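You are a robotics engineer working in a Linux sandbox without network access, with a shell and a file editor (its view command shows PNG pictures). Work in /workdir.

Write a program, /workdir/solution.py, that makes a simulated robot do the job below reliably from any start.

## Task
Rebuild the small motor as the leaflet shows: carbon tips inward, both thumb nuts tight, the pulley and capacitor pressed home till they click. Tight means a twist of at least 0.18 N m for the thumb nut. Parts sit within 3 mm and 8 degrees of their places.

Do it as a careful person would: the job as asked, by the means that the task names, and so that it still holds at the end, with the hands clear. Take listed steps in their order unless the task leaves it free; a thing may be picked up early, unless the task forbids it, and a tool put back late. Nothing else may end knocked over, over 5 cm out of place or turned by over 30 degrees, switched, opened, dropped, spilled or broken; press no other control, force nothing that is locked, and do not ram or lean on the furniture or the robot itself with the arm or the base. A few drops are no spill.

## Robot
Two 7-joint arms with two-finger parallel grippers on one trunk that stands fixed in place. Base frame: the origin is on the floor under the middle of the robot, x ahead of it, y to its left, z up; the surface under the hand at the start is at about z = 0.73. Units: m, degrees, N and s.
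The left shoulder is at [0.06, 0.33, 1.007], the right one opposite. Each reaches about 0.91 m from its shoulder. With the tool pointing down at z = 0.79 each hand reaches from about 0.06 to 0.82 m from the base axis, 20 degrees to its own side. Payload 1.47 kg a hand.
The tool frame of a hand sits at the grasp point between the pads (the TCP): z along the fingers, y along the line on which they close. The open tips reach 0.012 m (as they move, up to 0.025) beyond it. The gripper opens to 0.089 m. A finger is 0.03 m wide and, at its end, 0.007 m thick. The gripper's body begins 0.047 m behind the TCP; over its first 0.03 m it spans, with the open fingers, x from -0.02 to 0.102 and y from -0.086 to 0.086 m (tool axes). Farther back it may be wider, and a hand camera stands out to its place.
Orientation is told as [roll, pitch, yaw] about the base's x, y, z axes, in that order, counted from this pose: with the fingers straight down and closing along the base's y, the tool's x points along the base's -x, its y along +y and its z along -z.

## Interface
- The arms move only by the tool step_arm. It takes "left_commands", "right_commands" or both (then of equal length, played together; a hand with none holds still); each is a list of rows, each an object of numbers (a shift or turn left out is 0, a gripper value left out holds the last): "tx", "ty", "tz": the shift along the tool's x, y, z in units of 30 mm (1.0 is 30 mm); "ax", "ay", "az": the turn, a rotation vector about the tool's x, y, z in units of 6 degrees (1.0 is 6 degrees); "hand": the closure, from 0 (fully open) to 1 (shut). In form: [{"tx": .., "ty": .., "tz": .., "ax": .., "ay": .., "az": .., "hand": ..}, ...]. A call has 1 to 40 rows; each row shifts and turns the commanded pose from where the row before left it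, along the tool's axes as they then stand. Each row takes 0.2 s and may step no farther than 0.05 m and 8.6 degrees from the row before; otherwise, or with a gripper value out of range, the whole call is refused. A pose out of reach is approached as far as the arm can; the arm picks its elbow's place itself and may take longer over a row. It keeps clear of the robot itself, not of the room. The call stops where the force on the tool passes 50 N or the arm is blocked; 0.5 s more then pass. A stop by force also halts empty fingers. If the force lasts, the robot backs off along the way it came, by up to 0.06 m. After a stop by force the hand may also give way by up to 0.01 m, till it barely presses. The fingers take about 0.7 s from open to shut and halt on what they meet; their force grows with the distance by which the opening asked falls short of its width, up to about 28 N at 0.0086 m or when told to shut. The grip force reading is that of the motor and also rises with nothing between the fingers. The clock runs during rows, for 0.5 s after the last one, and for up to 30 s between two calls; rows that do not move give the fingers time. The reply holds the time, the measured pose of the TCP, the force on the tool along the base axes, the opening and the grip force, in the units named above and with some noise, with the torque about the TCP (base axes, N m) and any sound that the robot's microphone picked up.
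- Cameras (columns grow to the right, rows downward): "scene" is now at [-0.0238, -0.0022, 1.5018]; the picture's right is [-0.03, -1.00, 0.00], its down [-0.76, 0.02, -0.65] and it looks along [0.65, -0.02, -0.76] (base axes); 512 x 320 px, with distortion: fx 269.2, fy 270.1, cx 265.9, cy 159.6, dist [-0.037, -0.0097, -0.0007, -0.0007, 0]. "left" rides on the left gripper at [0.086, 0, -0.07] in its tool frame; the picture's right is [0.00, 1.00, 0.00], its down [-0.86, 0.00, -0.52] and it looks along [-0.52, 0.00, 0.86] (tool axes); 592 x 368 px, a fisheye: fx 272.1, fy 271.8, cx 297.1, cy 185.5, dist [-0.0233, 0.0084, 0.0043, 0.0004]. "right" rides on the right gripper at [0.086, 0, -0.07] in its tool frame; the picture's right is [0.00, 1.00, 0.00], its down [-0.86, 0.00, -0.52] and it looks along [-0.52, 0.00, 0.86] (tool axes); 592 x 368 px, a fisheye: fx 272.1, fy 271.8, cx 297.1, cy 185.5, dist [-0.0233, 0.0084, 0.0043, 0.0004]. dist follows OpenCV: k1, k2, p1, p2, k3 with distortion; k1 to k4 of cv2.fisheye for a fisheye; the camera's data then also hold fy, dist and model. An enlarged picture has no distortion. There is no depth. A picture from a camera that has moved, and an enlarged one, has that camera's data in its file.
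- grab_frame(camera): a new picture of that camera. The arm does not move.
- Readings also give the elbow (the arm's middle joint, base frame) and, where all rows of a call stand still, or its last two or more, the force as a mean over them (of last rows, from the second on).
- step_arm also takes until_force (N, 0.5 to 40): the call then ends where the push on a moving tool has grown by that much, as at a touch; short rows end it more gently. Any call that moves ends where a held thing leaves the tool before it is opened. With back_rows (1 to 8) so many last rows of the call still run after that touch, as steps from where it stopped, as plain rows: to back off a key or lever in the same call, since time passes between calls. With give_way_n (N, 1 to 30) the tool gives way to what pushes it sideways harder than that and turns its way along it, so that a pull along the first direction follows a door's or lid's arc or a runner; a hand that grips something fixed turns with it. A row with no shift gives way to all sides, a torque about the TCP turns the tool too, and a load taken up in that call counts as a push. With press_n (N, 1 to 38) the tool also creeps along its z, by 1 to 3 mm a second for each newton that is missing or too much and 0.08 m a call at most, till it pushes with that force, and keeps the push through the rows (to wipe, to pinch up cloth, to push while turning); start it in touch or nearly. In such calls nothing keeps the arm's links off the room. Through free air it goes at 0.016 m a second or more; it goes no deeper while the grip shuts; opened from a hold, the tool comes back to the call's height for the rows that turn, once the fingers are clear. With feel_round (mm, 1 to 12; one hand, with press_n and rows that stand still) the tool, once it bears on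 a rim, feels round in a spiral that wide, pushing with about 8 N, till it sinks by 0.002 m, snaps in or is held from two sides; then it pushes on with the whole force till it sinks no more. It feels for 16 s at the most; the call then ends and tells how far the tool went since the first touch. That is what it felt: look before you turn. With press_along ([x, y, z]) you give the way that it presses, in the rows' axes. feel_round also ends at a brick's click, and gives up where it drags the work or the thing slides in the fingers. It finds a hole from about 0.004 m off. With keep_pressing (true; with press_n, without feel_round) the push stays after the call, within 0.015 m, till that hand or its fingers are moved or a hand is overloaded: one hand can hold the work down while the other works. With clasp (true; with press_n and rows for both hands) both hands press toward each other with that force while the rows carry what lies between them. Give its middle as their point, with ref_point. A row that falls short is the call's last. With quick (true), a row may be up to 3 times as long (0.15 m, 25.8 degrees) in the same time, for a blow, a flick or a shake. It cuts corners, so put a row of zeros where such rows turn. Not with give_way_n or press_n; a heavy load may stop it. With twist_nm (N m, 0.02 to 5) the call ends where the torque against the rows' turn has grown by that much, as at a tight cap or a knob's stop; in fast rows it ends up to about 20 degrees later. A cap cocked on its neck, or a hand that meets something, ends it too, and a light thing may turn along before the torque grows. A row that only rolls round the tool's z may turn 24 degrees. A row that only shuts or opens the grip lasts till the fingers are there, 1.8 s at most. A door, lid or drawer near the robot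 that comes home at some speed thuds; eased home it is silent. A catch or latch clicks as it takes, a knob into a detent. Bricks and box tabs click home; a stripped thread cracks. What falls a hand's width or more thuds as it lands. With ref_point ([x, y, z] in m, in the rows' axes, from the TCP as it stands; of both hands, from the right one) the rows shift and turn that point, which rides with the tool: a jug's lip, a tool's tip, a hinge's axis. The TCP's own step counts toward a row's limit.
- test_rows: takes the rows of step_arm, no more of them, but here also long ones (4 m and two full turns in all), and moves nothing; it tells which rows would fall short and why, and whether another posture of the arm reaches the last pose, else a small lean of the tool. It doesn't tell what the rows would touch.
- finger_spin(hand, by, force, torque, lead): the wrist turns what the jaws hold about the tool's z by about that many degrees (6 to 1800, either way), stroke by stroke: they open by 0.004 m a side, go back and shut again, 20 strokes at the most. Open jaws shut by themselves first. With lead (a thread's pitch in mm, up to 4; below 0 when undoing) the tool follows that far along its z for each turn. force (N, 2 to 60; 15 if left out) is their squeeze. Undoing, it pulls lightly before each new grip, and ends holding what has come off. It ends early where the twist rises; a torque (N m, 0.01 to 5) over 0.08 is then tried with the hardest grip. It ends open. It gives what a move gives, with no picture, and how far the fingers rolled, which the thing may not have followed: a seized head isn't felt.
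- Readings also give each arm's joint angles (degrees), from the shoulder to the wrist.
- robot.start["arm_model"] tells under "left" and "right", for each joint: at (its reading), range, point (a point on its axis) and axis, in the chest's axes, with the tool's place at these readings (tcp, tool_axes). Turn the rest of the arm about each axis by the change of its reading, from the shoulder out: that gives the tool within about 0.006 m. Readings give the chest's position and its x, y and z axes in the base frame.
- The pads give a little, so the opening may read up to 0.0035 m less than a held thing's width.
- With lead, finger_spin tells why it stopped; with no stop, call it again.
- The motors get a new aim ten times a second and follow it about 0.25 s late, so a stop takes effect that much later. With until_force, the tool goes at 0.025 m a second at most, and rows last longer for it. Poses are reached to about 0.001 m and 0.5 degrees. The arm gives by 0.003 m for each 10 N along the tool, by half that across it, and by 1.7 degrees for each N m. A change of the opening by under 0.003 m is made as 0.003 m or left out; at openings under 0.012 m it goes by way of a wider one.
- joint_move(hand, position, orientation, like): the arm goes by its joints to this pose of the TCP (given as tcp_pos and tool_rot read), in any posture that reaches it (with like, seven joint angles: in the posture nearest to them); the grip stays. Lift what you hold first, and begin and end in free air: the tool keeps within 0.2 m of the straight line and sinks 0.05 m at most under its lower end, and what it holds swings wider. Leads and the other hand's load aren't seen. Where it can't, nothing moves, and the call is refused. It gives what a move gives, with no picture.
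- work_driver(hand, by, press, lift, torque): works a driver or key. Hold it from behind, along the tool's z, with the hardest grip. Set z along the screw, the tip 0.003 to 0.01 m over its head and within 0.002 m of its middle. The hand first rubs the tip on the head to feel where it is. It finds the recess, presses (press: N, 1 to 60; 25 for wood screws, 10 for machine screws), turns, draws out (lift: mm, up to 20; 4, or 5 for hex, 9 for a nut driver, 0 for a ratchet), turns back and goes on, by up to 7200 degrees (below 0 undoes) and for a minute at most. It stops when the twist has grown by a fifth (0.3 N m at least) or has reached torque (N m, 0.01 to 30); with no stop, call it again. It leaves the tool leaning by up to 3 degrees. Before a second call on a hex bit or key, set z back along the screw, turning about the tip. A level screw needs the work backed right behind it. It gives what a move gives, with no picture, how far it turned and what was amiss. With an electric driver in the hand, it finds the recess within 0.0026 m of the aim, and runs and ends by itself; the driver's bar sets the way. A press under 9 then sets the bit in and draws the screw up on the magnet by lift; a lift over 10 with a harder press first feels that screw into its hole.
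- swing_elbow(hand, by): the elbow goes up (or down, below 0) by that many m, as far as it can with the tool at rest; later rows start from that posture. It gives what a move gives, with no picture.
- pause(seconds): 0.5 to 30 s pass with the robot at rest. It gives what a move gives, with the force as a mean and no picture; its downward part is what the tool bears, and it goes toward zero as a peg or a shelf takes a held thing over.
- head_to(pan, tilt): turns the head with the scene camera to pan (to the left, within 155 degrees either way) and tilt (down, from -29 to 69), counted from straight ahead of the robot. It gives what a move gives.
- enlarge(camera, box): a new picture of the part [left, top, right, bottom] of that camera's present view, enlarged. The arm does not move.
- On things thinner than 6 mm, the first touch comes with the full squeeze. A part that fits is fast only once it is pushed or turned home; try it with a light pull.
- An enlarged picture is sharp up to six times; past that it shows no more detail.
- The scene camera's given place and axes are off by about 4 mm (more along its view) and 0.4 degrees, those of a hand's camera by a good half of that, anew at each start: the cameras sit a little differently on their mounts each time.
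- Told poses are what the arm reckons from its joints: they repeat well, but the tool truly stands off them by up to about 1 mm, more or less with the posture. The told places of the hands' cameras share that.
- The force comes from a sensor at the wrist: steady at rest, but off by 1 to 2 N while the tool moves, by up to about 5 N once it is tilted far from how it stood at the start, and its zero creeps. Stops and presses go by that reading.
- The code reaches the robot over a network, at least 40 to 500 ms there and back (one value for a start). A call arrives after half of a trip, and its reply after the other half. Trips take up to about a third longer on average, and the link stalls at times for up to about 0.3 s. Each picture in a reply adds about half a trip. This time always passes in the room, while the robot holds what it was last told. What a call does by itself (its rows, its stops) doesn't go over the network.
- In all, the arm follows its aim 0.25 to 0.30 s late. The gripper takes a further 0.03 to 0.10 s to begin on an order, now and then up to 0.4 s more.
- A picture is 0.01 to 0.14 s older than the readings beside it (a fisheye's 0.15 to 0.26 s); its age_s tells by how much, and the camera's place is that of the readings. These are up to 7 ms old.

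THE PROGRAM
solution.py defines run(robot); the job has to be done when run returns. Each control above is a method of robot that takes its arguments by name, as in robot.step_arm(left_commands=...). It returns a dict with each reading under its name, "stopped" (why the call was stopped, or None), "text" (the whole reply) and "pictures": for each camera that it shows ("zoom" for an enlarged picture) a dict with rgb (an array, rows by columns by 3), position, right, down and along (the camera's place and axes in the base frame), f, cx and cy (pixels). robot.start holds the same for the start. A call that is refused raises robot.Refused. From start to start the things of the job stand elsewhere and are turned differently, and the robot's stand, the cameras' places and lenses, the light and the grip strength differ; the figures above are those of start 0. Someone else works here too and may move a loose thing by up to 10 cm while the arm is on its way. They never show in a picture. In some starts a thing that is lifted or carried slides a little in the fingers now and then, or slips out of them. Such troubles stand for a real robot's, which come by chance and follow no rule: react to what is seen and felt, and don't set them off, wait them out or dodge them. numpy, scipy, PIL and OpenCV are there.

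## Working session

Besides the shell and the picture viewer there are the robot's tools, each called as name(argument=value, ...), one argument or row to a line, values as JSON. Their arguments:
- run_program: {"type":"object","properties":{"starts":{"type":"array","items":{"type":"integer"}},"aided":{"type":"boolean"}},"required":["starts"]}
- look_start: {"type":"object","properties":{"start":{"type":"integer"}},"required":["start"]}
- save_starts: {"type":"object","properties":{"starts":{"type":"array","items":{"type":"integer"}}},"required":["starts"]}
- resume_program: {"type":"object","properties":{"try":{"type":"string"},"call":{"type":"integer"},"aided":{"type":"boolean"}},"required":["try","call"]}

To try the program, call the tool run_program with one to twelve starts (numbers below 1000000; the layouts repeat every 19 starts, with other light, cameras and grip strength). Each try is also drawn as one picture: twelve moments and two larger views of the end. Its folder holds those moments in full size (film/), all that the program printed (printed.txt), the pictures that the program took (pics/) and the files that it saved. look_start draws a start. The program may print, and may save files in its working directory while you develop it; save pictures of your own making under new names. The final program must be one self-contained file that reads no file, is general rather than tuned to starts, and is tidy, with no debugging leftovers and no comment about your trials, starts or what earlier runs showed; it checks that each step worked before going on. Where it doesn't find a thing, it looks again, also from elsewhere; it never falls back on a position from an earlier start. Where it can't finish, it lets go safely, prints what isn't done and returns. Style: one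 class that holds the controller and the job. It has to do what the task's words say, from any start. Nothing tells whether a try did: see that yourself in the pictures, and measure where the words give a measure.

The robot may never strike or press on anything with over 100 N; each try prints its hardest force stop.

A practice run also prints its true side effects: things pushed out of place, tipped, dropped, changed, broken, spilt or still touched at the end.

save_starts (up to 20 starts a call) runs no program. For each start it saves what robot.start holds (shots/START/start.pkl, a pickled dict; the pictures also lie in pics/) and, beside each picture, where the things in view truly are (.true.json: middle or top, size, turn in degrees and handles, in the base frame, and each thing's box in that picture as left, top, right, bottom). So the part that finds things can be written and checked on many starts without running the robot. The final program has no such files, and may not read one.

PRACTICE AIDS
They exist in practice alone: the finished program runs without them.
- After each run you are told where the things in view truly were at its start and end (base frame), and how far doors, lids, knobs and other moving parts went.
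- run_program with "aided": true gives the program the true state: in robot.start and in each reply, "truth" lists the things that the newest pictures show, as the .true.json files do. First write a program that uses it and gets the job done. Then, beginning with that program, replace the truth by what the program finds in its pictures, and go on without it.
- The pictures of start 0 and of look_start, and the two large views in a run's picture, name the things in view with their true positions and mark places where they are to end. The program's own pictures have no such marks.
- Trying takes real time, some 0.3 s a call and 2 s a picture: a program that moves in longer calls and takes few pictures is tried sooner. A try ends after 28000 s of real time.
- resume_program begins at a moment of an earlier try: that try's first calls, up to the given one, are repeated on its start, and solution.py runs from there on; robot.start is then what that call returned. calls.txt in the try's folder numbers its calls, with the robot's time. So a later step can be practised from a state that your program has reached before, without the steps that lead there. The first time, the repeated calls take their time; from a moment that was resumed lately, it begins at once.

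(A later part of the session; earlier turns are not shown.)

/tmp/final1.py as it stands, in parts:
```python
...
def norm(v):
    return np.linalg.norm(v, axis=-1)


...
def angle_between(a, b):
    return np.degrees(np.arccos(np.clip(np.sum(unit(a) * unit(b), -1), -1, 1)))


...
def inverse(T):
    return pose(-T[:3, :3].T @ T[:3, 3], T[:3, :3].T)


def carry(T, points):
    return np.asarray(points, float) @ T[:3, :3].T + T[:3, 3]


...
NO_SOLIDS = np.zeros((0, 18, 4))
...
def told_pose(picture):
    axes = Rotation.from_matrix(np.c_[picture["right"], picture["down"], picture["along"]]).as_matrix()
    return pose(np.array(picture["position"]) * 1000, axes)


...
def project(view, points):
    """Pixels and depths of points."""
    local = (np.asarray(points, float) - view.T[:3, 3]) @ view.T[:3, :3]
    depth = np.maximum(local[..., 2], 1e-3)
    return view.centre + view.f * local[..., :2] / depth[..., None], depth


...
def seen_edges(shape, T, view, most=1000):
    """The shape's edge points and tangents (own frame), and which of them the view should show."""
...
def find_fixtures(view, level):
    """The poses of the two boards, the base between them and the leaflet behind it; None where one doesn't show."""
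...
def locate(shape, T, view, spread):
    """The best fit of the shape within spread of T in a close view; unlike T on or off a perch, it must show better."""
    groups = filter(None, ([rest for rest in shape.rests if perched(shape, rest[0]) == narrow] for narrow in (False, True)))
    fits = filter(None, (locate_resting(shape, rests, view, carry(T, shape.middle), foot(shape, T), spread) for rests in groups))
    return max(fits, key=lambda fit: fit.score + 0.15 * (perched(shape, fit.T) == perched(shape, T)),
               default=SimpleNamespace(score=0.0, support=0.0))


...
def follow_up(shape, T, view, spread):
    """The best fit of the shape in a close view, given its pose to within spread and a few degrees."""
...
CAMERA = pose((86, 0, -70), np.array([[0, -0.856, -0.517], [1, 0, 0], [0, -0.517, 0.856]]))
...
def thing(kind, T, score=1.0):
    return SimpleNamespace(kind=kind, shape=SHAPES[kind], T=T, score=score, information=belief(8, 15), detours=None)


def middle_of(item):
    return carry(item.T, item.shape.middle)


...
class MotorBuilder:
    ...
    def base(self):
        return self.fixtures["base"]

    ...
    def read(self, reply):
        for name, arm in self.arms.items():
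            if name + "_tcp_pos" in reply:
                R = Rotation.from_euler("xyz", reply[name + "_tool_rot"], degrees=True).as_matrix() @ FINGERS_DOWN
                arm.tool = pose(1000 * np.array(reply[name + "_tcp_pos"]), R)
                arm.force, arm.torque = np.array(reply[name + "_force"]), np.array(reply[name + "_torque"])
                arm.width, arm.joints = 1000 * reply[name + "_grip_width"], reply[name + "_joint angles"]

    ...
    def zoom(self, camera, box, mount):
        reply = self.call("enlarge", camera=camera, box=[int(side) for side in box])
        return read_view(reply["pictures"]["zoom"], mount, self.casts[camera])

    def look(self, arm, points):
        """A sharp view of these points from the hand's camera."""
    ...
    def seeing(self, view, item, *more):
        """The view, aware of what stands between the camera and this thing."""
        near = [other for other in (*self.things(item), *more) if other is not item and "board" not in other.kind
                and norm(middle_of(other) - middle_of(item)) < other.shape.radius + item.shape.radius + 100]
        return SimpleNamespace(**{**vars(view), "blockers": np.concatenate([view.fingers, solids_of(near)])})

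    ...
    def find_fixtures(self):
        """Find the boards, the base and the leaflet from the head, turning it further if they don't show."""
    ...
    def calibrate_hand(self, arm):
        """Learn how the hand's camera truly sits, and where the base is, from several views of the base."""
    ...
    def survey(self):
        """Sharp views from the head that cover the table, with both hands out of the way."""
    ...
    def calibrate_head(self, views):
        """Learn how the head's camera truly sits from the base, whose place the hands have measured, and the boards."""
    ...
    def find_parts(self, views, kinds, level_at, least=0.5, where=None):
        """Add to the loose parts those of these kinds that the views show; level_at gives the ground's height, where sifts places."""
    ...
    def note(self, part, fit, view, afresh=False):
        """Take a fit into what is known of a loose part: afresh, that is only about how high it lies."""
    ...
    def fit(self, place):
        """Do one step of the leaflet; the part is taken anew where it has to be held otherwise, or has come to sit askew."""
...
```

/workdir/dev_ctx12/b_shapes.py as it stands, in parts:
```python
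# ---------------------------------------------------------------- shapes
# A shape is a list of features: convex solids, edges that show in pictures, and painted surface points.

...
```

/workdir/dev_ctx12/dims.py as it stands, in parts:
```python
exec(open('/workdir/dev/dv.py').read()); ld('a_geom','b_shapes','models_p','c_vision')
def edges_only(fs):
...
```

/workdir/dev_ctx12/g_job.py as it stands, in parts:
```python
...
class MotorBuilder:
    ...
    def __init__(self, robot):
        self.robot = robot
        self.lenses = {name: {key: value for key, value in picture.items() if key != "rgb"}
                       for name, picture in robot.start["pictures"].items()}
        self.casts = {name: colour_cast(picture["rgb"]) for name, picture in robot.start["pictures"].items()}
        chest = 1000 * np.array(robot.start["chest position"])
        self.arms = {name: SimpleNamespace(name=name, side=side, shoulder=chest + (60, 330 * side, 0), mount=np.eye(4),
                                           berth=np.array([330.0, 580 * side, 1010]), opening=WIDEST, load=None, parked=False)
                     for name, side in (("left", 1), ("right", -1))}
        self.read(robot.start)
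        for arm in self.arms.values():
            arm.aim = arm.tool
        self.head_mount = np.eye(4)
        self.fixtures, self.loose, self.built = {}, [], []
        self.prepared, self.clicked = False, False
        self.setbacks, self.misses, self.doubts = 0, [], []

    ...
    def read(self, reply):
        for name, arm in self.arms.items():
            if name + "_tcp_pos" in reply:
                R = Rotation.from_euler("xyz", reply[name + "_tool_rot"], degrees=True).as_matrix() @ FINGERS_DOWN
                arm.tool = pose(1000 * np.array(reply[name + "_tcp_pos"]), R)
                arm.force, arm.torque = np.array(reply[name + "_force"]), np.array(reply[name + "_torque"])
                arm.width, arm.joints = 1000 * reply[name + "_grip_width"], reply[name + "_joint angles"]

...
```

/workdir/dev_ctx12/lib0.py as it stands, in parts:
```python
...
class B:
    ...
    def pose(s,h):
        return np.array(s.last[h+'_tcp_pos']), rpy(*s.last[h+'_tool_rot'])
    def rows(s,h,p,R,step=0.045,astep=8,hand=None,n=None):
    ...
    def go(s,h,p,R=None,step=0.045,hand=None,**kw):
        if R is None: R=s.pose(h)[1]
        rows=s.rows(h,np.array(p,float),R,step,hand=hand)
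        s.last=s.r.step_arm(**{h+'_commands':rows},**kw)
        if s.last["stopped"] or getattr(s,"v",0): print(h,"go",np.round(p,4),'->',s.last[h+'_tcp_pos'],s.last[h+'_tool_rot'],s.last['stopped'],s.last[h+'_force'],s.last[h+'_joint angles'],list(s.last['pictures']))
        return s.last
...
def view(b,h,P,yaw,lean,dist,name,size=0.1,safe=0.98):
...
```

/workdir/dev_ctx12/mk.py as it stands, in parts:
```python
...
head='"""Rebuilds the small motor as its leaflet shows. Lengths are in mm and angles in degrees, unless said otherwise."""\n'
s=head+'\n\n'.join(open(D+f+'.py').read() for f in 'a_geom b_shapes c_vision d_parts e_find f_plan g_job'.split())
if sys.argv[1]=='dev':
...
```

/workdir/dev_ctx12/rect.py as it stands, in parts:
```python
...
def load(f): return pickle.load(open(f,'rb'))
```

```bash
cd /workdir && cat runs/040_start225/pics/000_right.json; echo; cat > dev/replay.py <<'E'
# offline: feed the saved pictures of a final-build run to the program's finding code
import json,glob,sys,pickle,os
D='/workdir/dev/'
exec('\n\n'.join(open(D+f+'.py').read() for f in 'a_geom b_shapes c_vision d_parts e_find f_plan g_job'.split()))
np.set_printoptions(suppress=True,linewidth=200,precision=2)
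def pic(run,name):
    j=json.load(open(f'/workdir/runs/{run}/pics/{name}.json')); j['rgb']=cv2.imread(f'/workdir/runs/{run}/pics/{name}.png')[:,:,::-1].copy()
    if 'f' not in j: j['f']=j['fx']
    return j
class Replay(MotorBuilder):
    def __init__(s,run):
        s.run_=run; s.names=sorted((os.path.basename(f)[:-5] for f in glob.glob(f'/workdir/runs/{run}/pics/*zoom.json')),key=lambda n:int(n.split('_')[0])); s.k=0
        start={'pictures':{c:pic(run,'000_'+c) for c in('left','right','scene')},'chest position':[0,0,1.007]}
        for h in('left','right'): start.update({h+'_tcp_pos':[.4,0,1],h+'_tool_rot':[0,0,0],h+'_force':[0,0,0],h+'_torque':[0,0,0],h+'_grip_width':.0888,h+'_joint angles':[0]*7})
        super().__init__(SimpleNamespace(start=start))
    def seek_pic(s,n): s.k=[int(x.split('_')[0]) for x in s.names].index(n)
    def travel(s,*a,**k): pass
    def park(s,*a): pass
    def call(s,control,**a):
        if control!='enlarge': return {'stopped':None,'text':''}
        p=pic(s.run_,s.names[s.k]); s.k+=1
        if a['camera']!='scene': s.arms[a['camera']].tool=told_pose(p)@inverse(CAMERA)
        return {'pictures':{'zoom':p}}
def prepared(run):
    f=f'/tmp/prep_{run}.pkl'; b=Replay(run)
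    if os.path.exists(f):
        d=pickle.load(open(f,'rb'))
        for n,m in d['m'].items(): b.arms[n].mount=m
        b.head_mount,b.table,b.head=d['h'],d['t'],d['head']; b.fixtures={n:thing(n,T) for n,T in d['f'].items()}
    else:
        b.find_fixtures()
        for arm in b.arms.values(): b.calibrate_hand(arm)
        b.calibrate_head(b.survey()); b.head.cache={}
        pickle.dump(dict(m={n:a.mount for n,a in b.arms.items()},h=b.head_mount,t=b.table,head=b.head,f={n:x.T for n,x in b.fixtures.items()}),open(f,'wb'))
    return b
E
cat > /tmp/w.py <<'E'
exec(open('/workdir/dev/replay.py').read())
b=prepared('040_start225'); B=b.fixtures['right board'].T
print('pegs',carry(B,[(-20,-50,8),(30,-50,8)]), 'base',b.base.T[:3,3])
for s,ins,hand,hov in ((419,426,'left',[(429,'left')]),(454,462,'left',[(465,'left')]),(471,482,'left',[(484,'right')]),(492,499,'right',[(501,'left'),(504,'right')]),(511,519,'right',[(521,'left'),(524,'right')]),(530,537,'right',[(539,'right')]),(547,554,'right',[(556,'right')]),(562,569,'right',[(571,'right'),(573,'right')]),(579,587,'right',[(589,'right')]),(595,602,'right',[(604,'left')])):
    b.loose=[]; b.seek_pic(s); views=b.survey(); b.find_parts(views,{'washer'},b.level_at,where=lambda p:norm(p[:2]-(500,-220))<70)
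    print(s,'head',[(np.round(p.T[:3,3],1),round(p.score,2),round(angle_between(p.T[:3,2],Z))) for p in b.loose])
    for h in ('left','right'):
      if s==419: break
      part=thing('washer',b.loose[0].T); arm=b.arms[h]
      b.seek_pic(ins); view=b.seeing(b.look(arm,[middle_of(part)]),part); view.blockers=NO_SOLIDS; fit=locate(part.shape,part.T,view,16); b.note(part,fit,view,True)
      print('   inspect',h,fit.T[:3,3],'->',part.T[:3,3],round(fit.score,2),round(angle_between(part.T[:3,2],Z)),end='')
      for n,_ in hov:
        b.seek_pic(n); view=b.look(arm,[middle_of(part)]); view.blockers=NO_SOLIDS; fit=follow_up(part.shape,part.T,view,12); b.note(part,fit,view)
        print(' | hover',fit.T[:3,3],'->',part.T[:3,3],round(fit.score,2),end='')
      print()
E
time python /tmp/w.py
```

```text
{"position": [0.3747, -0.2043, 1.057], "right": [0.0013, 1.0, -0.0005], "down": [0.8562, -0.0009, 0.5165], "along": [0.5165, -0.0011, -0.8562], "f": 272.1, "cx": 297.1, "cy": 185.5, "fy": 271.8, "dist": [-0.0233, 0.0084, 0.0043, 0.0004], "model": "fisheye", "age_s": 0.225}
pegs [[ 500.46 -195.15  747.3 ]
 [ 500.46 -245.15  747.32]] base [555.58  48.43 744.  ]
419 head [(array([ 498. , -189.9,  747.8]), 1.04, 6), (array([ 498.6, -240.5,  747.3]), 1.0, 1)]
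454 head [(array([ 496.1, -257.7,  739.4]), 0.97, 5)]
   inspect left [ 495.7  -255.47  738.93] -> [ 499.39 -250.97  747.27] 0.88 0 | hover [ 499.84 -256.04  744.56] -> [ 501.23 -250.77  752.11] 1.03
   inspect right [ 499.02 -254.1   734.95] -> [ 504.37 -247.48  747.27] 0.88 0 | hover [ 497.32 -256.16  741.2 ] -> [ 498.66 -251.88  747.27] 1.03
471 head [(array([ 492.2, -255.5,  746.8]), 0.97, 3)]
   inspect left [ 494.88 -265.43  736.09] -> [ 496.72 -257.56  747.26] 1.0 0 | hover [ 496.12 -257.79  739.6 ] -> [ 496.92 -259.86  743.68] 1.17
   inspect right [ 497.35 -262.62  732.33] -> [ 499.72 -252.18  747.27] 0.99 0 | hover [ 498.14 -256.36  736.3 ] -> [ 500.21 -261.51  747.27] 1.17
492 head [(array([ 492.2, -255.5,  746.8]), 0.97, 3)]
   inspect left [ 496.35 -257.7   739.06] -> [ 496.24 -264.96  749.4 ] 1.22 180 | hover [ 503.08 -256.68  749.29] -> [ 499.89 -259.77  741.3 ] 1.1 | hover [ 497.99 -255.68  741.62] -> [ 499.2  -257.09  749.27] 1.28
   inspect right [ 498.32 -254.76  734.91] -> [ 498.13 -263.33  747.  ] 1.22 0 | hover [ 501.05 -255.54  744.36] -> [ 501.9  -254.76  747.27] 1.13 | hover [ 500.73 -255.42  737.16] -> [ 502.2  -257.22  747.27] 1.29
511 head [(array([ 492.2, -255.4,  746.8]), 0.96, 3)]
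   inspect left [ 496.1  -265.4   736.77] -> [ 496.97 -257.77  747.27] 0.96 0 | hover [ 501.93 -257.49  744.9 ] -> [ 499.61 -260.31  739.3 ] 1.05 | hover [ 497.93 -256.4   742.17] -> [ 498.23 -257.54  747.27] 1.3
   inspect right [ 498.19 -262.35  732.93] -> [ 499.28 -252.03  747.27] 0.96 0 | hover [ 499.68 -256.49  741.59] -> [ 501.68 -253.85  747.27] 1.06 | hover [ 500.48 -257.34  738.84] -> [ 500.7  -258.98  747.27] 1.3
530 head [(array([ 492.2, -255.4,  746.8]), 0.96, 3)]
   inspect left [ 498.25 -259.84  739.66] -> [ 504.97 -260.07  749.49] 1.26 180 | hover [ 501.08 -259.    744.88] -> [ 500.9  -259.84  741.3 ] 1.18
   inspect right [ 495.32 -257.7   737.26] -> [ 503.45 -258.04  749.07] 1.27 180 | hover [ 498.69 -257.67  741.64] -> [ 499.13 -256.06  749.27] 1.18
547 head [(array([ 492.1, -255.3,  747. ]), 0.97, 2)]
   inspect left [ 496.7  -259.15  738.95] -> [ 502.27 -263.88  749.57] 1.19 180 | hover [ 501.52 -255.89  746.89] -> [ 500.45 -258.91  741.3 ] 1.04
   inspect right [ 495.74 -255.76  734.81] -> [ 502.25 -261.36  747.17] 1.19 0 | hover [ 499.07 -256.02  741.53] -> [ 500.09 -253.42  747.27] 1.04
562 head [(array([ 492.1, -255.4,  746.9]), 0.97, 2)]
   inspect left [ 496.54 -259.13  738.95] -> [ 501.69 -264.15  749.44] 1.2 180 | hover [ 500.17 -254.62  747.16] -> [ 499.89 -253.95  749.27] 1.05 | hover [ 500.65 -259.33  747.88] -> [ 500.73 -258.91  748.82] 1.15
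   inspect right [ 495.82 -255.69  734.78] -> [ 501.86 -261.67  747.05] 1.2 0 | hover [ 498.05 -255.82  741.98] -> [ 497.54 -253.45  747.27] 1.05 | hover [ 499.1  -257.1   742.36] -> [ 499.57 -255.95  747.27] 1.18
579 head [(array([ 499.8, -258.8,  739.3]), 0.94, 2)]
   inspect left [ 499.04 -266.21  737.45] -> [ 499.08 -264.86  739.3 ] 0.98 0 | hover [ 502.68 -255.31  745.08] -> [ 501.1  -249.6   754.94] 1.02
   inspect right [ 500.8  -263.3   735.04] -> [ 500.95 -253.06  749.27] 0.99 180 | hover [ 500.57 -256.56  743.92] -> [ 499.83 -253.38  749.27] 1.01
595 head [(array([ 499.9, -258.8,  739.3]), 0.95, 3)]
   inspect left [ 499.34 -268.29  734.82] -> [ 499.46 -265.03  739.3 ] 0.99 0 | hover [ 503.68 -259.97  739.73] -> [ 503.42 -259.77  746.31] 1.29
   inspect right [ 501.09 -265.01  730.98] -> [ 501.25 -259.04  739.3 ] 1.0 0 | hover [ 500.78 -258.7   736.75] -> [ 500.76 -258.62  739.3 ] 1.3
real	0m28.625s
user	0m51.133s
sys	0m0.406s
```

```bash
cd /workdir && cat > /tmp/w2.py <<'E'
exec(open('/workdir/dev/replay.py').read())
true={223:[(591,-233),(591,-283)],224:[(500,-269),(496,-319)],225:[(499,-189),(500,-239)],226:[(499,-175),(503,-224)],227:[(644,-107),(652,-156)],228:[(529,-241),(528,-291)],229:[(593,-285),(593,-335)],230:[(493,-102),(494,-152)],231:[(593,-285),(593,-335)],232:[(504,-279),(503,-329)],233:[(635,-180),(632,-230)],234:[(492,-197),(492,-247)]}
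bases={223:(655,0),224:(555,-50),225:(555,50),226:(555,100),227:(705,150),228:(605,0),229:(655,-50),230:(555,150),231:(655,-50),232:(555,-50),233:(705,50),234:(555,50)}
for s in true:
    b=prepared('040_start%d'%s); B=b.fixtures['right board'].T
    print(s,'peg err',(carry(B,[(-20,-50,8),(30,-50,8)])[:,:2]-true[s]).ravel(),'base err',b.base.T[:2,3]-bases[s],'right',B[:3,3],'left',b.fixtures['left board'].T[:3,3])
b=prepared('040_start225'); b.seek_pic(419); views=b.survey(); ims=[]
for v in views:
    im=v.rgb.astype('u1')[:,:,::-1].copy()
    for it in b.fixtures.values():
        p,t,s=seen_edges(it.shape,it.T,v)
        for q in project(v,carry(it.T,p[s]))[0]: cv2.circle(im,(int(q[0]*16),int(q[1]*16)),14,(255,0,255),-1,cv2.LINE_AA,4)
        if 'board' in it.kind:
            for c in it.shape.corners[1:]:
                q=project(v,carry(it.T,c[c[:,2]==c[:,2].max()].mean(0)))[0]; cv2.circle(im,(int(q[0]*16),int(q[1]*16)),20,(255,255,0),-1,cv2.LINE_AA,4)
    ims.append(cv2.resize(im,None,fx=1.25,fy=1.25))
cv2.imwrite('/tmp/m.png',np.vstack([np.hstack(ims[0::2]),np.hstack(ims[1::2])]))
E
time python /tmp/w2.py
```

```text
223 peg err [ 2.43 -2.64  2.85 -2.64] base err [0.49 2.12] right [ 643.6  -255.23  739.32] left [641.25 249.83 738.58]
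224 peg err [ 1.28 -4.5   1.74 -4.37] base err [-0.3   0.97] right [ 549.74 -296.99  739.32] left [544.26 211.42 739.26]
225 peg err [ 1.46 -6.15  0.46 -6.15] base err [ 0.58 -1.57] right [ 550.46 -215.15  739.3 ] left [545.46 308.82 739.19]
226 peg err [ 2.5  -3.11  2.47 -3.95] base err [0.24 0.89] right [ 552.92 -194.07  738.73] left [517.4  386.35 738.7 ]
227 peg err [ 0.69 -5.31  0.54 -5.69] base err [-0.72 -0.5 ] right [ 697.21 -124.21  739.36] left [693.52 409.92 739.35]
228 peg err [ 2.32 -4.64  2.39 -4.63] base err [0.07 0.24] right [ 580.93 -266.55  738.6 ] left [594.94 260.55 738.67]
229 peg err [ 0.1  -5.36  0.04 -5.36] base err [-0.43 -0.87] right [ 643.07 -310.42  739.19] left [644.81 209.22 738.69]
230 peg err [ 1.77 -4.35  1.64 -4.35] base err [-0.46  0.34] right [ 545.11 -125.47  739.01] left [544.86 390.35 738.92]
231 peg err [ 1.46 -4.74  1.54 -4.73] base err [0.41 0.07] right [ 644.5  -309.65  739.27] left [644.56 210.31 739.11]
232 peg err [ 2.29 -4.43  2.22 -4.42] base err [-0.02  0.53] right [ 555.85 -304.5   739.18] left [544.7  210.65 738.72]
233 peg err [ 2.31 -4.31  2.35 -4.22] base err [0.97 0.91] right [ 686.04 -207.24  739.18] left [678.91 330.42 739.11]
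234 peg err [ 3.05 -4.26  2.97 -4.26] base err [1.45 0.65] right [ 545.02 -221.34  738.79] left [547.34 311.14 738.68]
real	1m18.016s
user	2m19.472s
sys	0m1.476s
```

View /tmp/m.png

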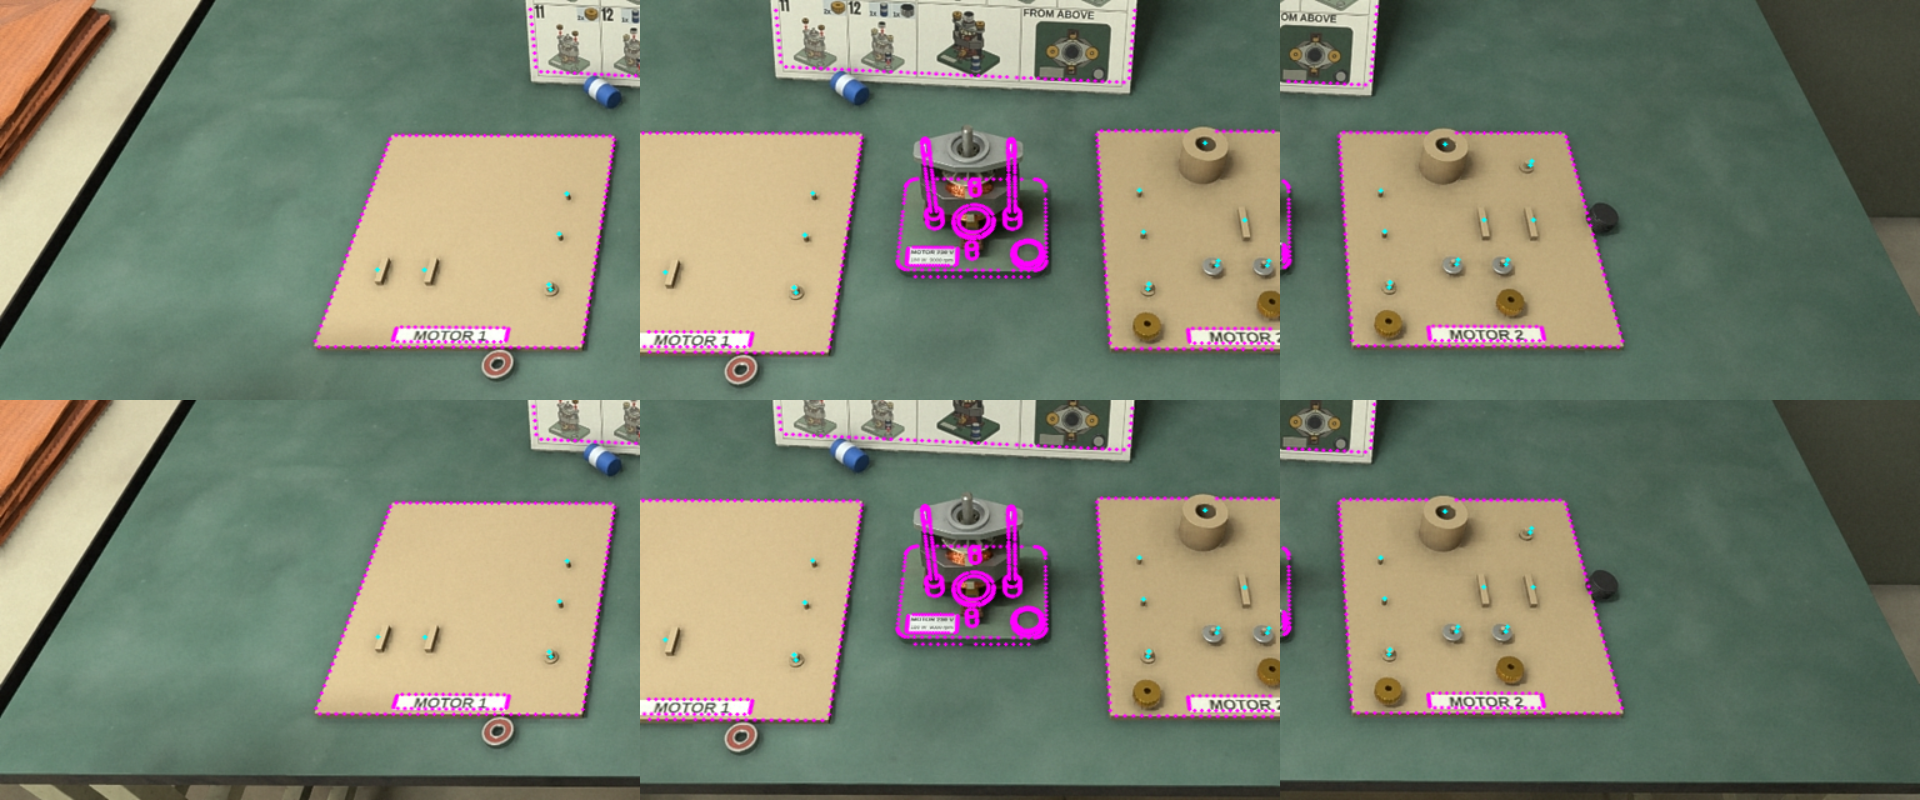

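```bash
cd /workdir && cat > /tmp/w3.py <<'E'
exec(open('/workdir/dev/replay.py').read())
def rect(v,B,c,z,half=25,s=8):
    g=np.arange(-half*s,half*s)/s; P=np.dstack([*np.meshgrid(c[0]+g,c[1]-g),np.full((len(g),)*2,z)])
    px=project(v,carry(B,P.reshape(-1,3)))[0].reshape(len(g),len(g),2).astype('f4')
    im=cv2.remap(v.rgb,px,None,cv2.INTER_CUBIC).clip(0,255).astype('u1')[:,:,::-1].copy()
    for k in range(-half,half+1,5):
        for m in range(-half,half+1,5): cv2.circle(im,((k+half)*s,(m+half)*s),3 if k==m==0 else 1,(0,0,255),-1)
    cv2.putText(im,str((c,z)),(4,16),0,.5,(0,255,255),1); return im
rows=[]
for run,n in (('040_start225',595),):
    b=prepared(run); b.seek_pic(n); views=b.survey(); L,R=b.fixtures['left board'].T,b.fixtures['right board'].T
    ims=[]
    for B,c,z in ((L,(-85,-55),8),(L,(-35,-55),8),(L,(90,45),10),(L,(90,-10),10),(L,(90,-75),12),(R,(-90,45),10),(R,(-90,-10),10),(R,(-90,-75),12),(R,(-25,-52),16),(R,(25,-52),16),(R,(-20,85),38),(R,(75,85),11),(R,(15,5),8),(R,(65,5),8),(R,(75,85),4)):
        v=min(views,key=lambda v:norm(project(v,carry(B,(*c,z)))[0]-np.array(v.rgb.shape[1::-1])/2)); ims.append(rect(v,B,c,z,25,7))
cv2.imwrite('/tmp/m.png',np.vstack([np.hstack(ims[i:i+5]) for i in (0,5,10)]))
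E
python /tmp/w3.py
```

```text
(no output)
```

View /tmp/m.png

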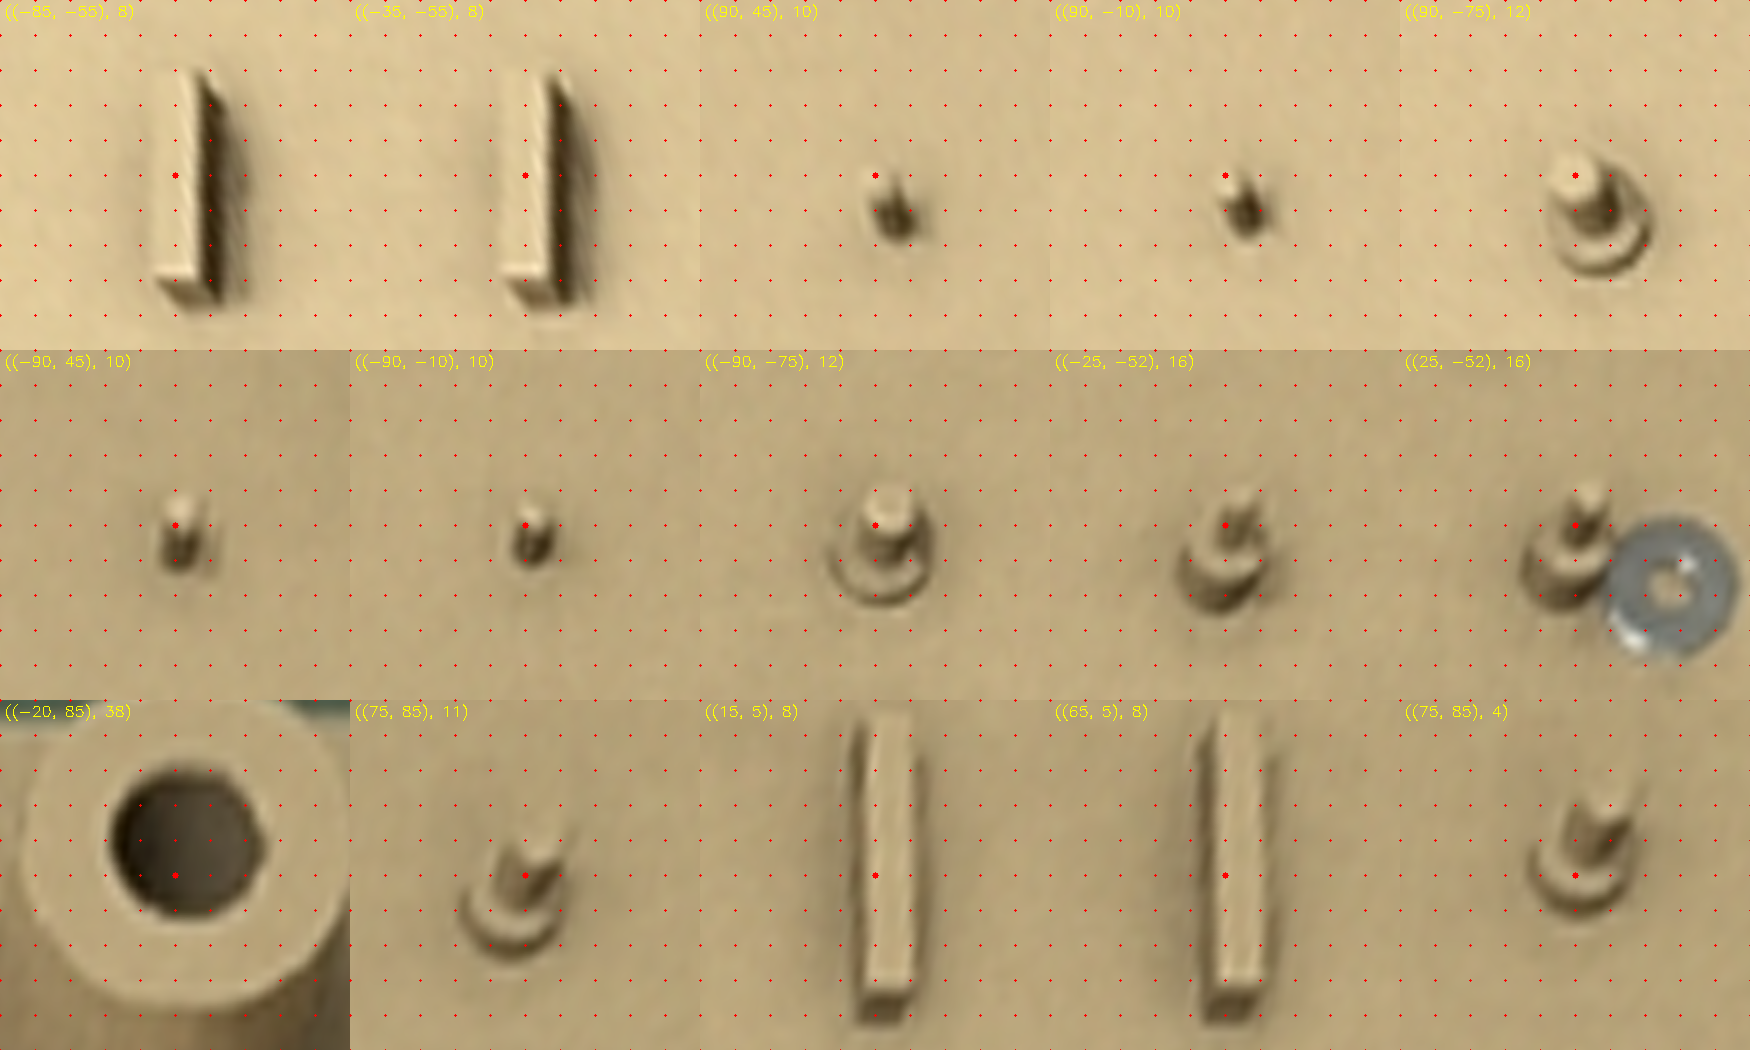

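```bash
cd /workdir && cp -r dev dev_ctx13a && cat dev/ed.py && cat > /tmp/w4.py <<'E'
exec(open('/workdir/dev/replay.py').read())
exec(open('/tmp/w3.py').read().split('rows=[]')[0].split('\n',1)[1])
ims=[]
for run in ('040_start231','040_start232','040_start228'):
    b=prepared(run); n=[int(x.split('_')[0]) for x in b.names][11]; b.k=11; views=b.survey(); L,R=b.fixtures['left board'].T,b.fixtures['right board'].T
    for B,c,z in ((R,(-20,85),40),(R,(-90,-75),12),(R,(-25,-52),18),(R,(75,85),15),(R,(15,5),8)):
        v=min(views,key=lambda v:norm(project(v,carry(B,(*c,z)))[0]-np.array(v.rgb.shape[1::-1])/2)); ims.append(rect(v,B,c,z,30,6))
cv2.imwrite('/tmp/m.png',np.vstack([np.hstack(ims[i:i+5]) for i in (0,5,10)]))
E
python /tmp/w4.py
```

```text
def sub(f,a,b,n=1):
    s=open('/workdir/dev/'+f).read(); assert s.count(a)>=1,(f,a); assert n==0 or s.count(a)==n,(f,a,s.count(a)); open('/workdir/dev/'+f,'w').write(s.replace(a,b))
def redo(f,start,end,new):
    s=open('/workdir/dev/'+f).read(); i=s.index(start); j=s.index(end,i+1) if end else len(s); open('/workdir/dev/'+f,'w').write(s[:i]+new+s[j:])
```

View /tmp/m.png

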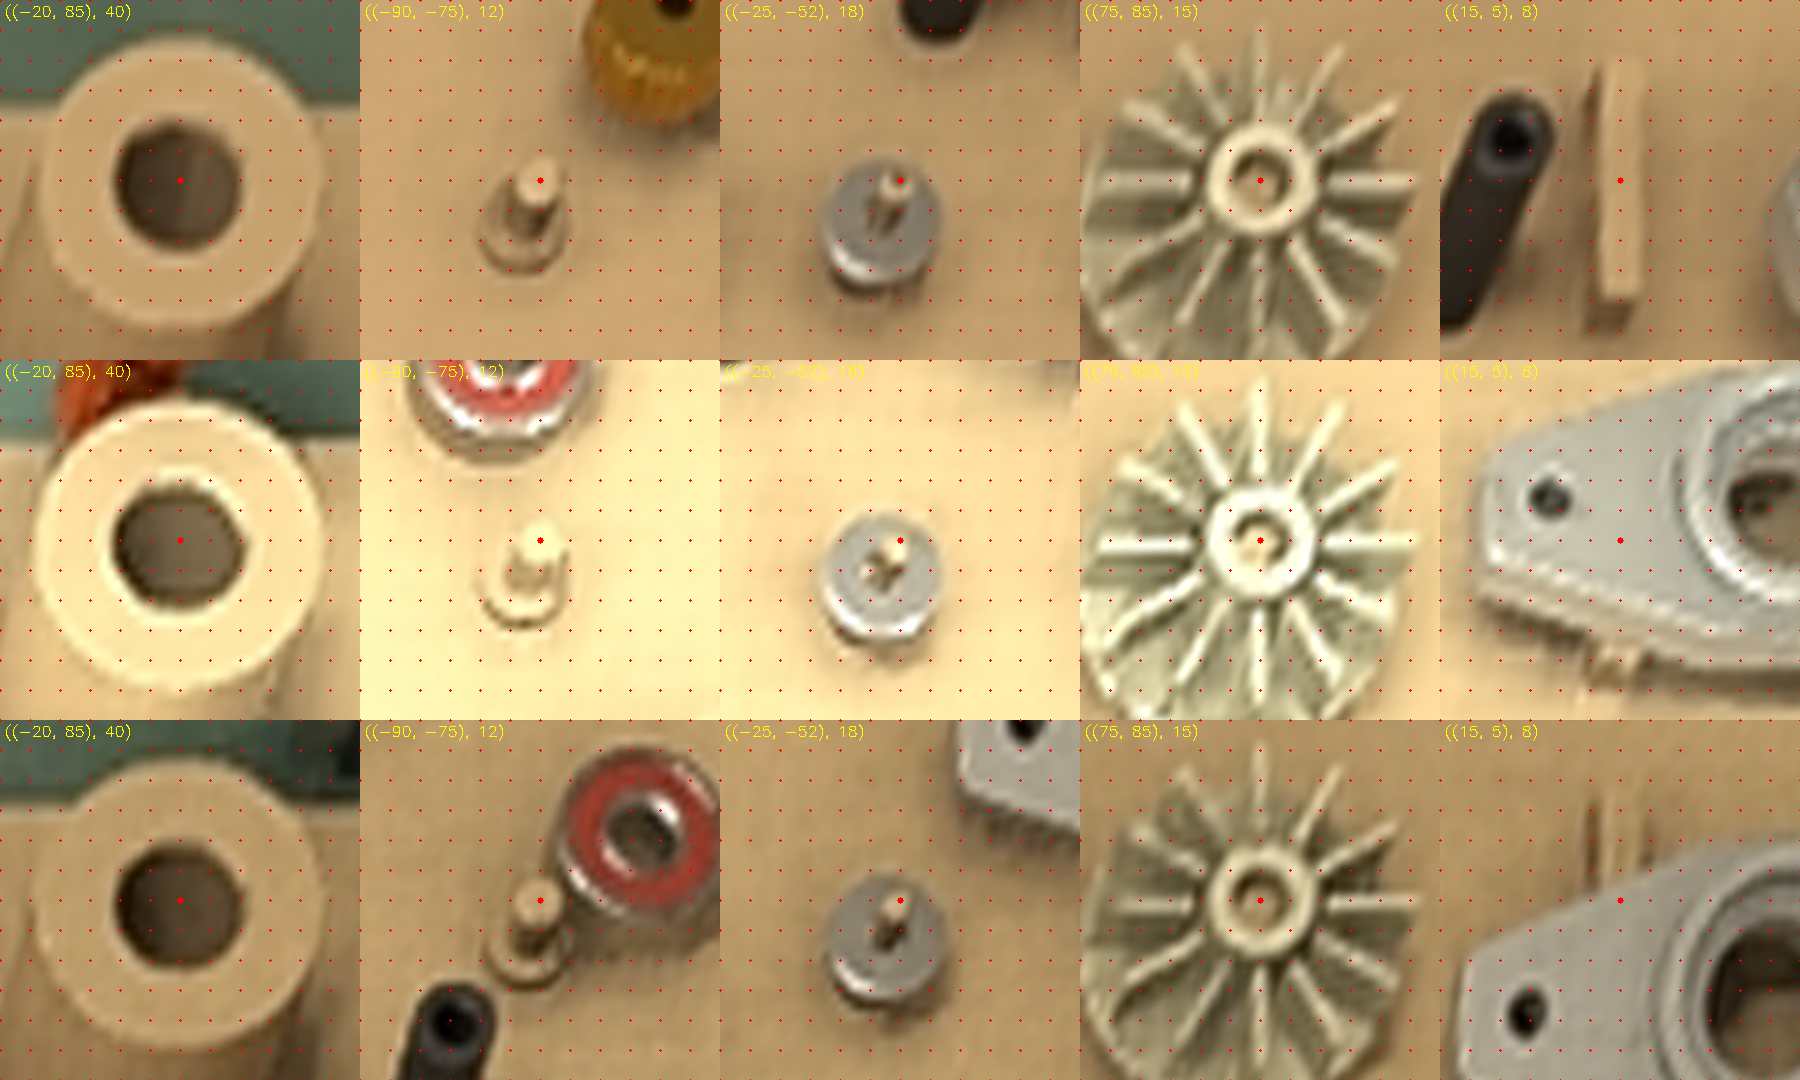

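```bash
cd /workdir; md5sum solution.py /tmp/final1.py; ls dev | head -80; wc -l dev/[a-z]_*.py
```

```text
a6d89530da60ac7b6f9834fbcc98d0cc  solution.py
a6d89530da60ac7b6f9834fbcc98d0cc  /tmp/final1.py
M0.pkl
a_geom.py
b_shapes.py
c_vision.py
d_parts.py
dims.py
dims2.py
ds.py
dv.py
e_find.py
ed.py
ends.py
f_plan.py
g_job.py
lg.sh
lib0.py
mk.py
models_p.py
mont.py
off.py
rect.py
replay.py
show.py
tr.py
tru.py
tt.py
x_sab.py
x_thr.py
x_wash.py
x_wash2.py
z_dev.py
    78 dev/a_geom.py
   169 dev/b_shapes.py
   227 dev/c_vision.py
   161 dev/d_parts.py
   361 dev/e_find.py
   321 dev/f_plan.py
   906 dev/g_job.py
     1 dev/x_sab.py
     8 dev/x_thr.py
    29 dev/x_wash.py
    32 dev/x_wash2.py
   142 dev/z_dev.py
  2435 total
```

```bash
cd /workdir; grep -n "def board_features" -A60 dev/d_parts.py; grep -n "def headroom" -A70 dev/g_job.py
```

```text
27:def board_features(side):
28-    """A board with its pegs and rails; side is 1 for the left one and -1 for the right one."""
29-    f = solid(rectangle(-130, 130, -140, 140), -9, 0, "wood") + contour(rectangle(-55, 55, -134, -118), 0)
30-    for s, a in itertools.product((1, -1), (-1, 0)):
31-        f += line((130 * a, 140 * s, 0), (130 * a + 130, 140 * s, 0)) + line((130 * s, 140 * a, 0), (130 * s, 140 * a + 140, 0))
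32-    pegs = [(90 * side, 45, 2.5, 10), (90 * side, -10, 2.5, 10), (90 * side, -75, 7, 3), (90 * side, -75, 4.5, 12)]
33-    rails = [(-89, -55), (-41, -55)]
34-    if side < 0:
35-        pegs += [(-20, 87, 23, 38), (80, 87, 7, 4), (80, 87, 4.5, 11)]
36-        pegs += [(x, -50, r, h) for x in (-20, 30) for r, h in ((5.5, 8), (2.5, 16))]
37-        rails = [(16, 7), (68, 7)]
38-    for x, y, r, h in pegs:
39-        f += solid(circle_points(r, (x, y), 8), 0, h)
40-    for x, y in rails:
41-        f += solid(rectangle(x - 3, x + 3, y - 20, y + 20), 0, 8)
42-    return f
43-
44-
45-def leaflet_features():
46-    """A leaning card on its stand, with x to the back, y up and z along its width."""
47-    f = solid([(0, 0), (126, 270), (200, 0)], -210, 210, "paper")
48-    for a, b in itertools.pairwise((-210, -70, 70, 210)):
49-        f += line((0, 1, a), (0, 1, b)) + line((125, 269, a), (125, 269, b))
50-    for z, a in itertools.product((-210, 210), (0, 0.5)):
51-        f += line((125 * a, 269 * a, z), (125 * (a + 0.5), 269 * (a + 0.5), z))
52-    return f
53-
54-
55-def bearing_features():
56-    f = cylinder(14.97, 0.1, 8.9, "steel", lid="none", bevel=0.1)
57-    for z, normal in ((0.1, -1), (8.9, 1)):
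58-        f += rim(12.44, z) + rim(7.73, z) + rim(5.17, z) + patch(circle_points(10.1), z, "red", normal)
59-    return f
60-
61-
62-def plate_features():
63-    cross = quartered([(50, 11), (22, 11), (11, 22), (11, 46.05)])
64-    f = contour(cross, 0.1) + contour(cross, 4.9) + rim(12.45, 4.9) + rim(12.45, 0.1)
65-    for s, stud in zip((1, -1), STUDS):
66-        f += solid(rectangle(s * 12, s * 50, -11, 11), 0, 5, "brown") + solid(rectangle(-11, 11, s * 12, s * 46.05), 0, 5, "brown")
67-        f += solid([(s * 22, 11), (s * 11, 22), (s * 9, 9)], 0, 5) + solid([(s * 22, -11), (s * 11, -22), (s * 9, -9)], 0, 5)
68-        f += solid(rectangle(-9.3, 9.3, s * 15.2, s * 45.42), 5, 8.86, "brown") + rim(3.4, 4.9, stud) + rim(3.4, 0.1, stud)
69-        f += contour(rectangle(-9.39, 9.39, s * 15.24, s * 45.42), 8.86) + contour(rectangle(-7.4, 7.4, s * 16.9, s * 43.65), 8.86)
70-    return f
71-
72-
73-def holder_features():
74-    """The carbon tip points along +y."""
75-    f = block(rectangle(-5.92, 5.92, -11.8, 11.8), 0.2, 14.65, "brass") + block(rectangle(-3.54, 3.54, 12.2, 18.56), 6.68, 12.3, "black")
76-    return f + solid(rectangle(-5.05, 5.05, -10.75, -5.05), 15, 16.8, "black") + contour(rectangle(-5.05, 5.05, -10.75, -5.05), 16.8)
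77-
78-
79-def sleeve_features():
80-    return cylinder(6.98, 0.05, 29.95, "black", bevel=0.16) + rim(4.46, 0.05) + rim(4.46, 29.95)
81-
82-
83-def stator_features():
84-    core = quartered([(47.85, 8.92), (23.85, 28.93)])
85-    f = solid(core, 11, 35) + contour(core, 11.13) + contour(core, 34.87) + uprights(core, 11, 35)
86-    for z, normal in ((11.05, -1), (34.95, 1)):
87-        f += rim(20.15, z) + sum((rim(3.5, z, stud) + patch(circle_points(6.5, stud, 8), z, "iron", normal) for stud in STUDS), [])
328:    def headroom(self, shape, T):
329-        """By how much the shape is clear of what it may lie on: the table, a board, its rails, a peg's shoulder or the motor."""
330-        points = carry(T, shape.skin)
331-        ground = self.level_at(points)
332-        for item in (*self.fixtures.values(), *self.built):
333-            for planes, corners in zip(planes_at(item.T, item.shape.planes), item.shape.corners):
334-                top, sides = carry(item.T, corners)[:, 2].max(), planes[np.abs(planes[:, 2]) < 0.5]
335-                if top < points[:, 2].min() + 9.5 and np.ptp(corners[:, :2], axis=0).max() > 9:
336-                    under = (sides[:, 3] - at_height(points[:, :2], top) @ sides[:, :3].T).min(1) > 1.8
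337-                    ground = np.where(under, np.maximum(ground, top), ground)
338-        return np.min(points[:, 2] - ground)
339-
340-    def grounded(self, shape, T, way, snap=0.0):
341-        """T slid along the way till the shape is on what it lies on, if it is in that or less than snap above it."""
342-        gap = self.headroom(shape, T)
343-        return shifted(T, -gap * np.clip(way / way[2], -1.5, 1.5)) if gap < snap else T
344-
345-    def find_parts(self, views, kinds, level_at, least=0.5, where=None):
346-        """Add to the loose parts those of these kinds that the views show; level_at gives the ground's height, where sifts places."""
347-        eye, screens = views[0].T[:3, 3], solids_of([self.fixtures["leaflet"], *self.built])
348-        close = eye[2] < self.head.T[2, 3] - 200
349-        allowed = where or (lambda point: within(self.table, point) > 5 and not hidden(np.array([point]), eye, screens, 3)[0])
350-        finds = [(thing(kind, T, score), view) for kind in kinds for view in views for score, T in
351-                 find_kind(SHAPES[kind], SHAPES[kind].rests if close else SHAPES[kind].usual, view, level_at, allowed)]
352-        self.adopt([part for part, _ in finds], eye, least)
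353-        sure = [part for part in self.loose + self.built if part.score > SURE]
354-        for kind in filter(self.lacking, kinds):
355-            doubtful = [(part, view) for part, view in sorted(finds, key=lambda find: -find[0].score) if part.kind == kind
356-                        and not any(same_place(part.shape, part.T, other.shape, other.T, eye) for other in sure)]
357-            self.adopt([thing(kind, T, score - 0.05) for part, view in doubtful[:6]
358-                        for score, T in find_leaning(part.shape, part.T, view)], eye, least)
359-
360-    def adopt(self, found, eye, least):
361-        """Keep the best of the loose parts and these finds, as many of a kind as the motor has, and each thing once."""
362-        for part in found:
363-            part.T = self.grounded(part.shape, part.T, eye - middle_of(part), -2.5)
364-            doubts = [doubt for kind, point, doubt in self.doubts if kind == part.kind and norm(middle_of(part) - point) < 20]
365-            part.score -= min(sum(doubts), 0.35)
366-        found, self.loose = [part for part in found if part.score > least] + self.loose, []
367-        for part in sorted(found, key=lambda part: -part.score):
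368-            known = self.loose + self.built
369-            wanted = sum(other.kind == part.kind for other in known) < KINDS.count(part.kind)
370-            if wanted and not any(same_place(part.shape, part.T, other.shape, other.T, eye) for other in known):
371-                self.loose.append(part)
372-
373-    def forget(self, part):
374-        self.loose = [other for other in self.loose if other is not part]
375-
376-    def lacking(self, kind):
377-        """Whether a part of this kind is neither built in nor surely seen."""
378-        return sum(part.kind == kind and part.score > SURE for part in self.loose + self.built) < KINDS.count(kind)
379-
380-    def nearer_arm(self, point):
381-        return min(self.arms.values(), key=lambda arm: norm(arm.shoulder - point))
382-
383-    def confirm(self, parts):
384-        """Inspect these loose parts, so that those which aren't there are forgotten."""
385-        for part in parts:
386-            with contextlib.suppress(RuntimeError):
387-                arm = self.nearer_arm(middle_of(part))
388-                self.inspect(arm, part, tool_at(arm.shoulder, middle_of(part), -Z, 0))
389-
390-    def seek(self, kind, view, level_at, least, where=None):
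391-        """Add the parts of this kind that a hand's view shows and a closer look bears out; whether none is lacking then."""
392-        known = list(self.loose)
393-        self.find_parts([view], [kind], level_at, least, where)
394-        self.confirm([part for part in self.loose if not any(part is other for other in known)])
395-        return not self.lacking(kind)
396-
397-    def search_motor(self, place):
398-        """Look from both sides for a part that has come to lie in its place, askew on it, or on the base."""
```

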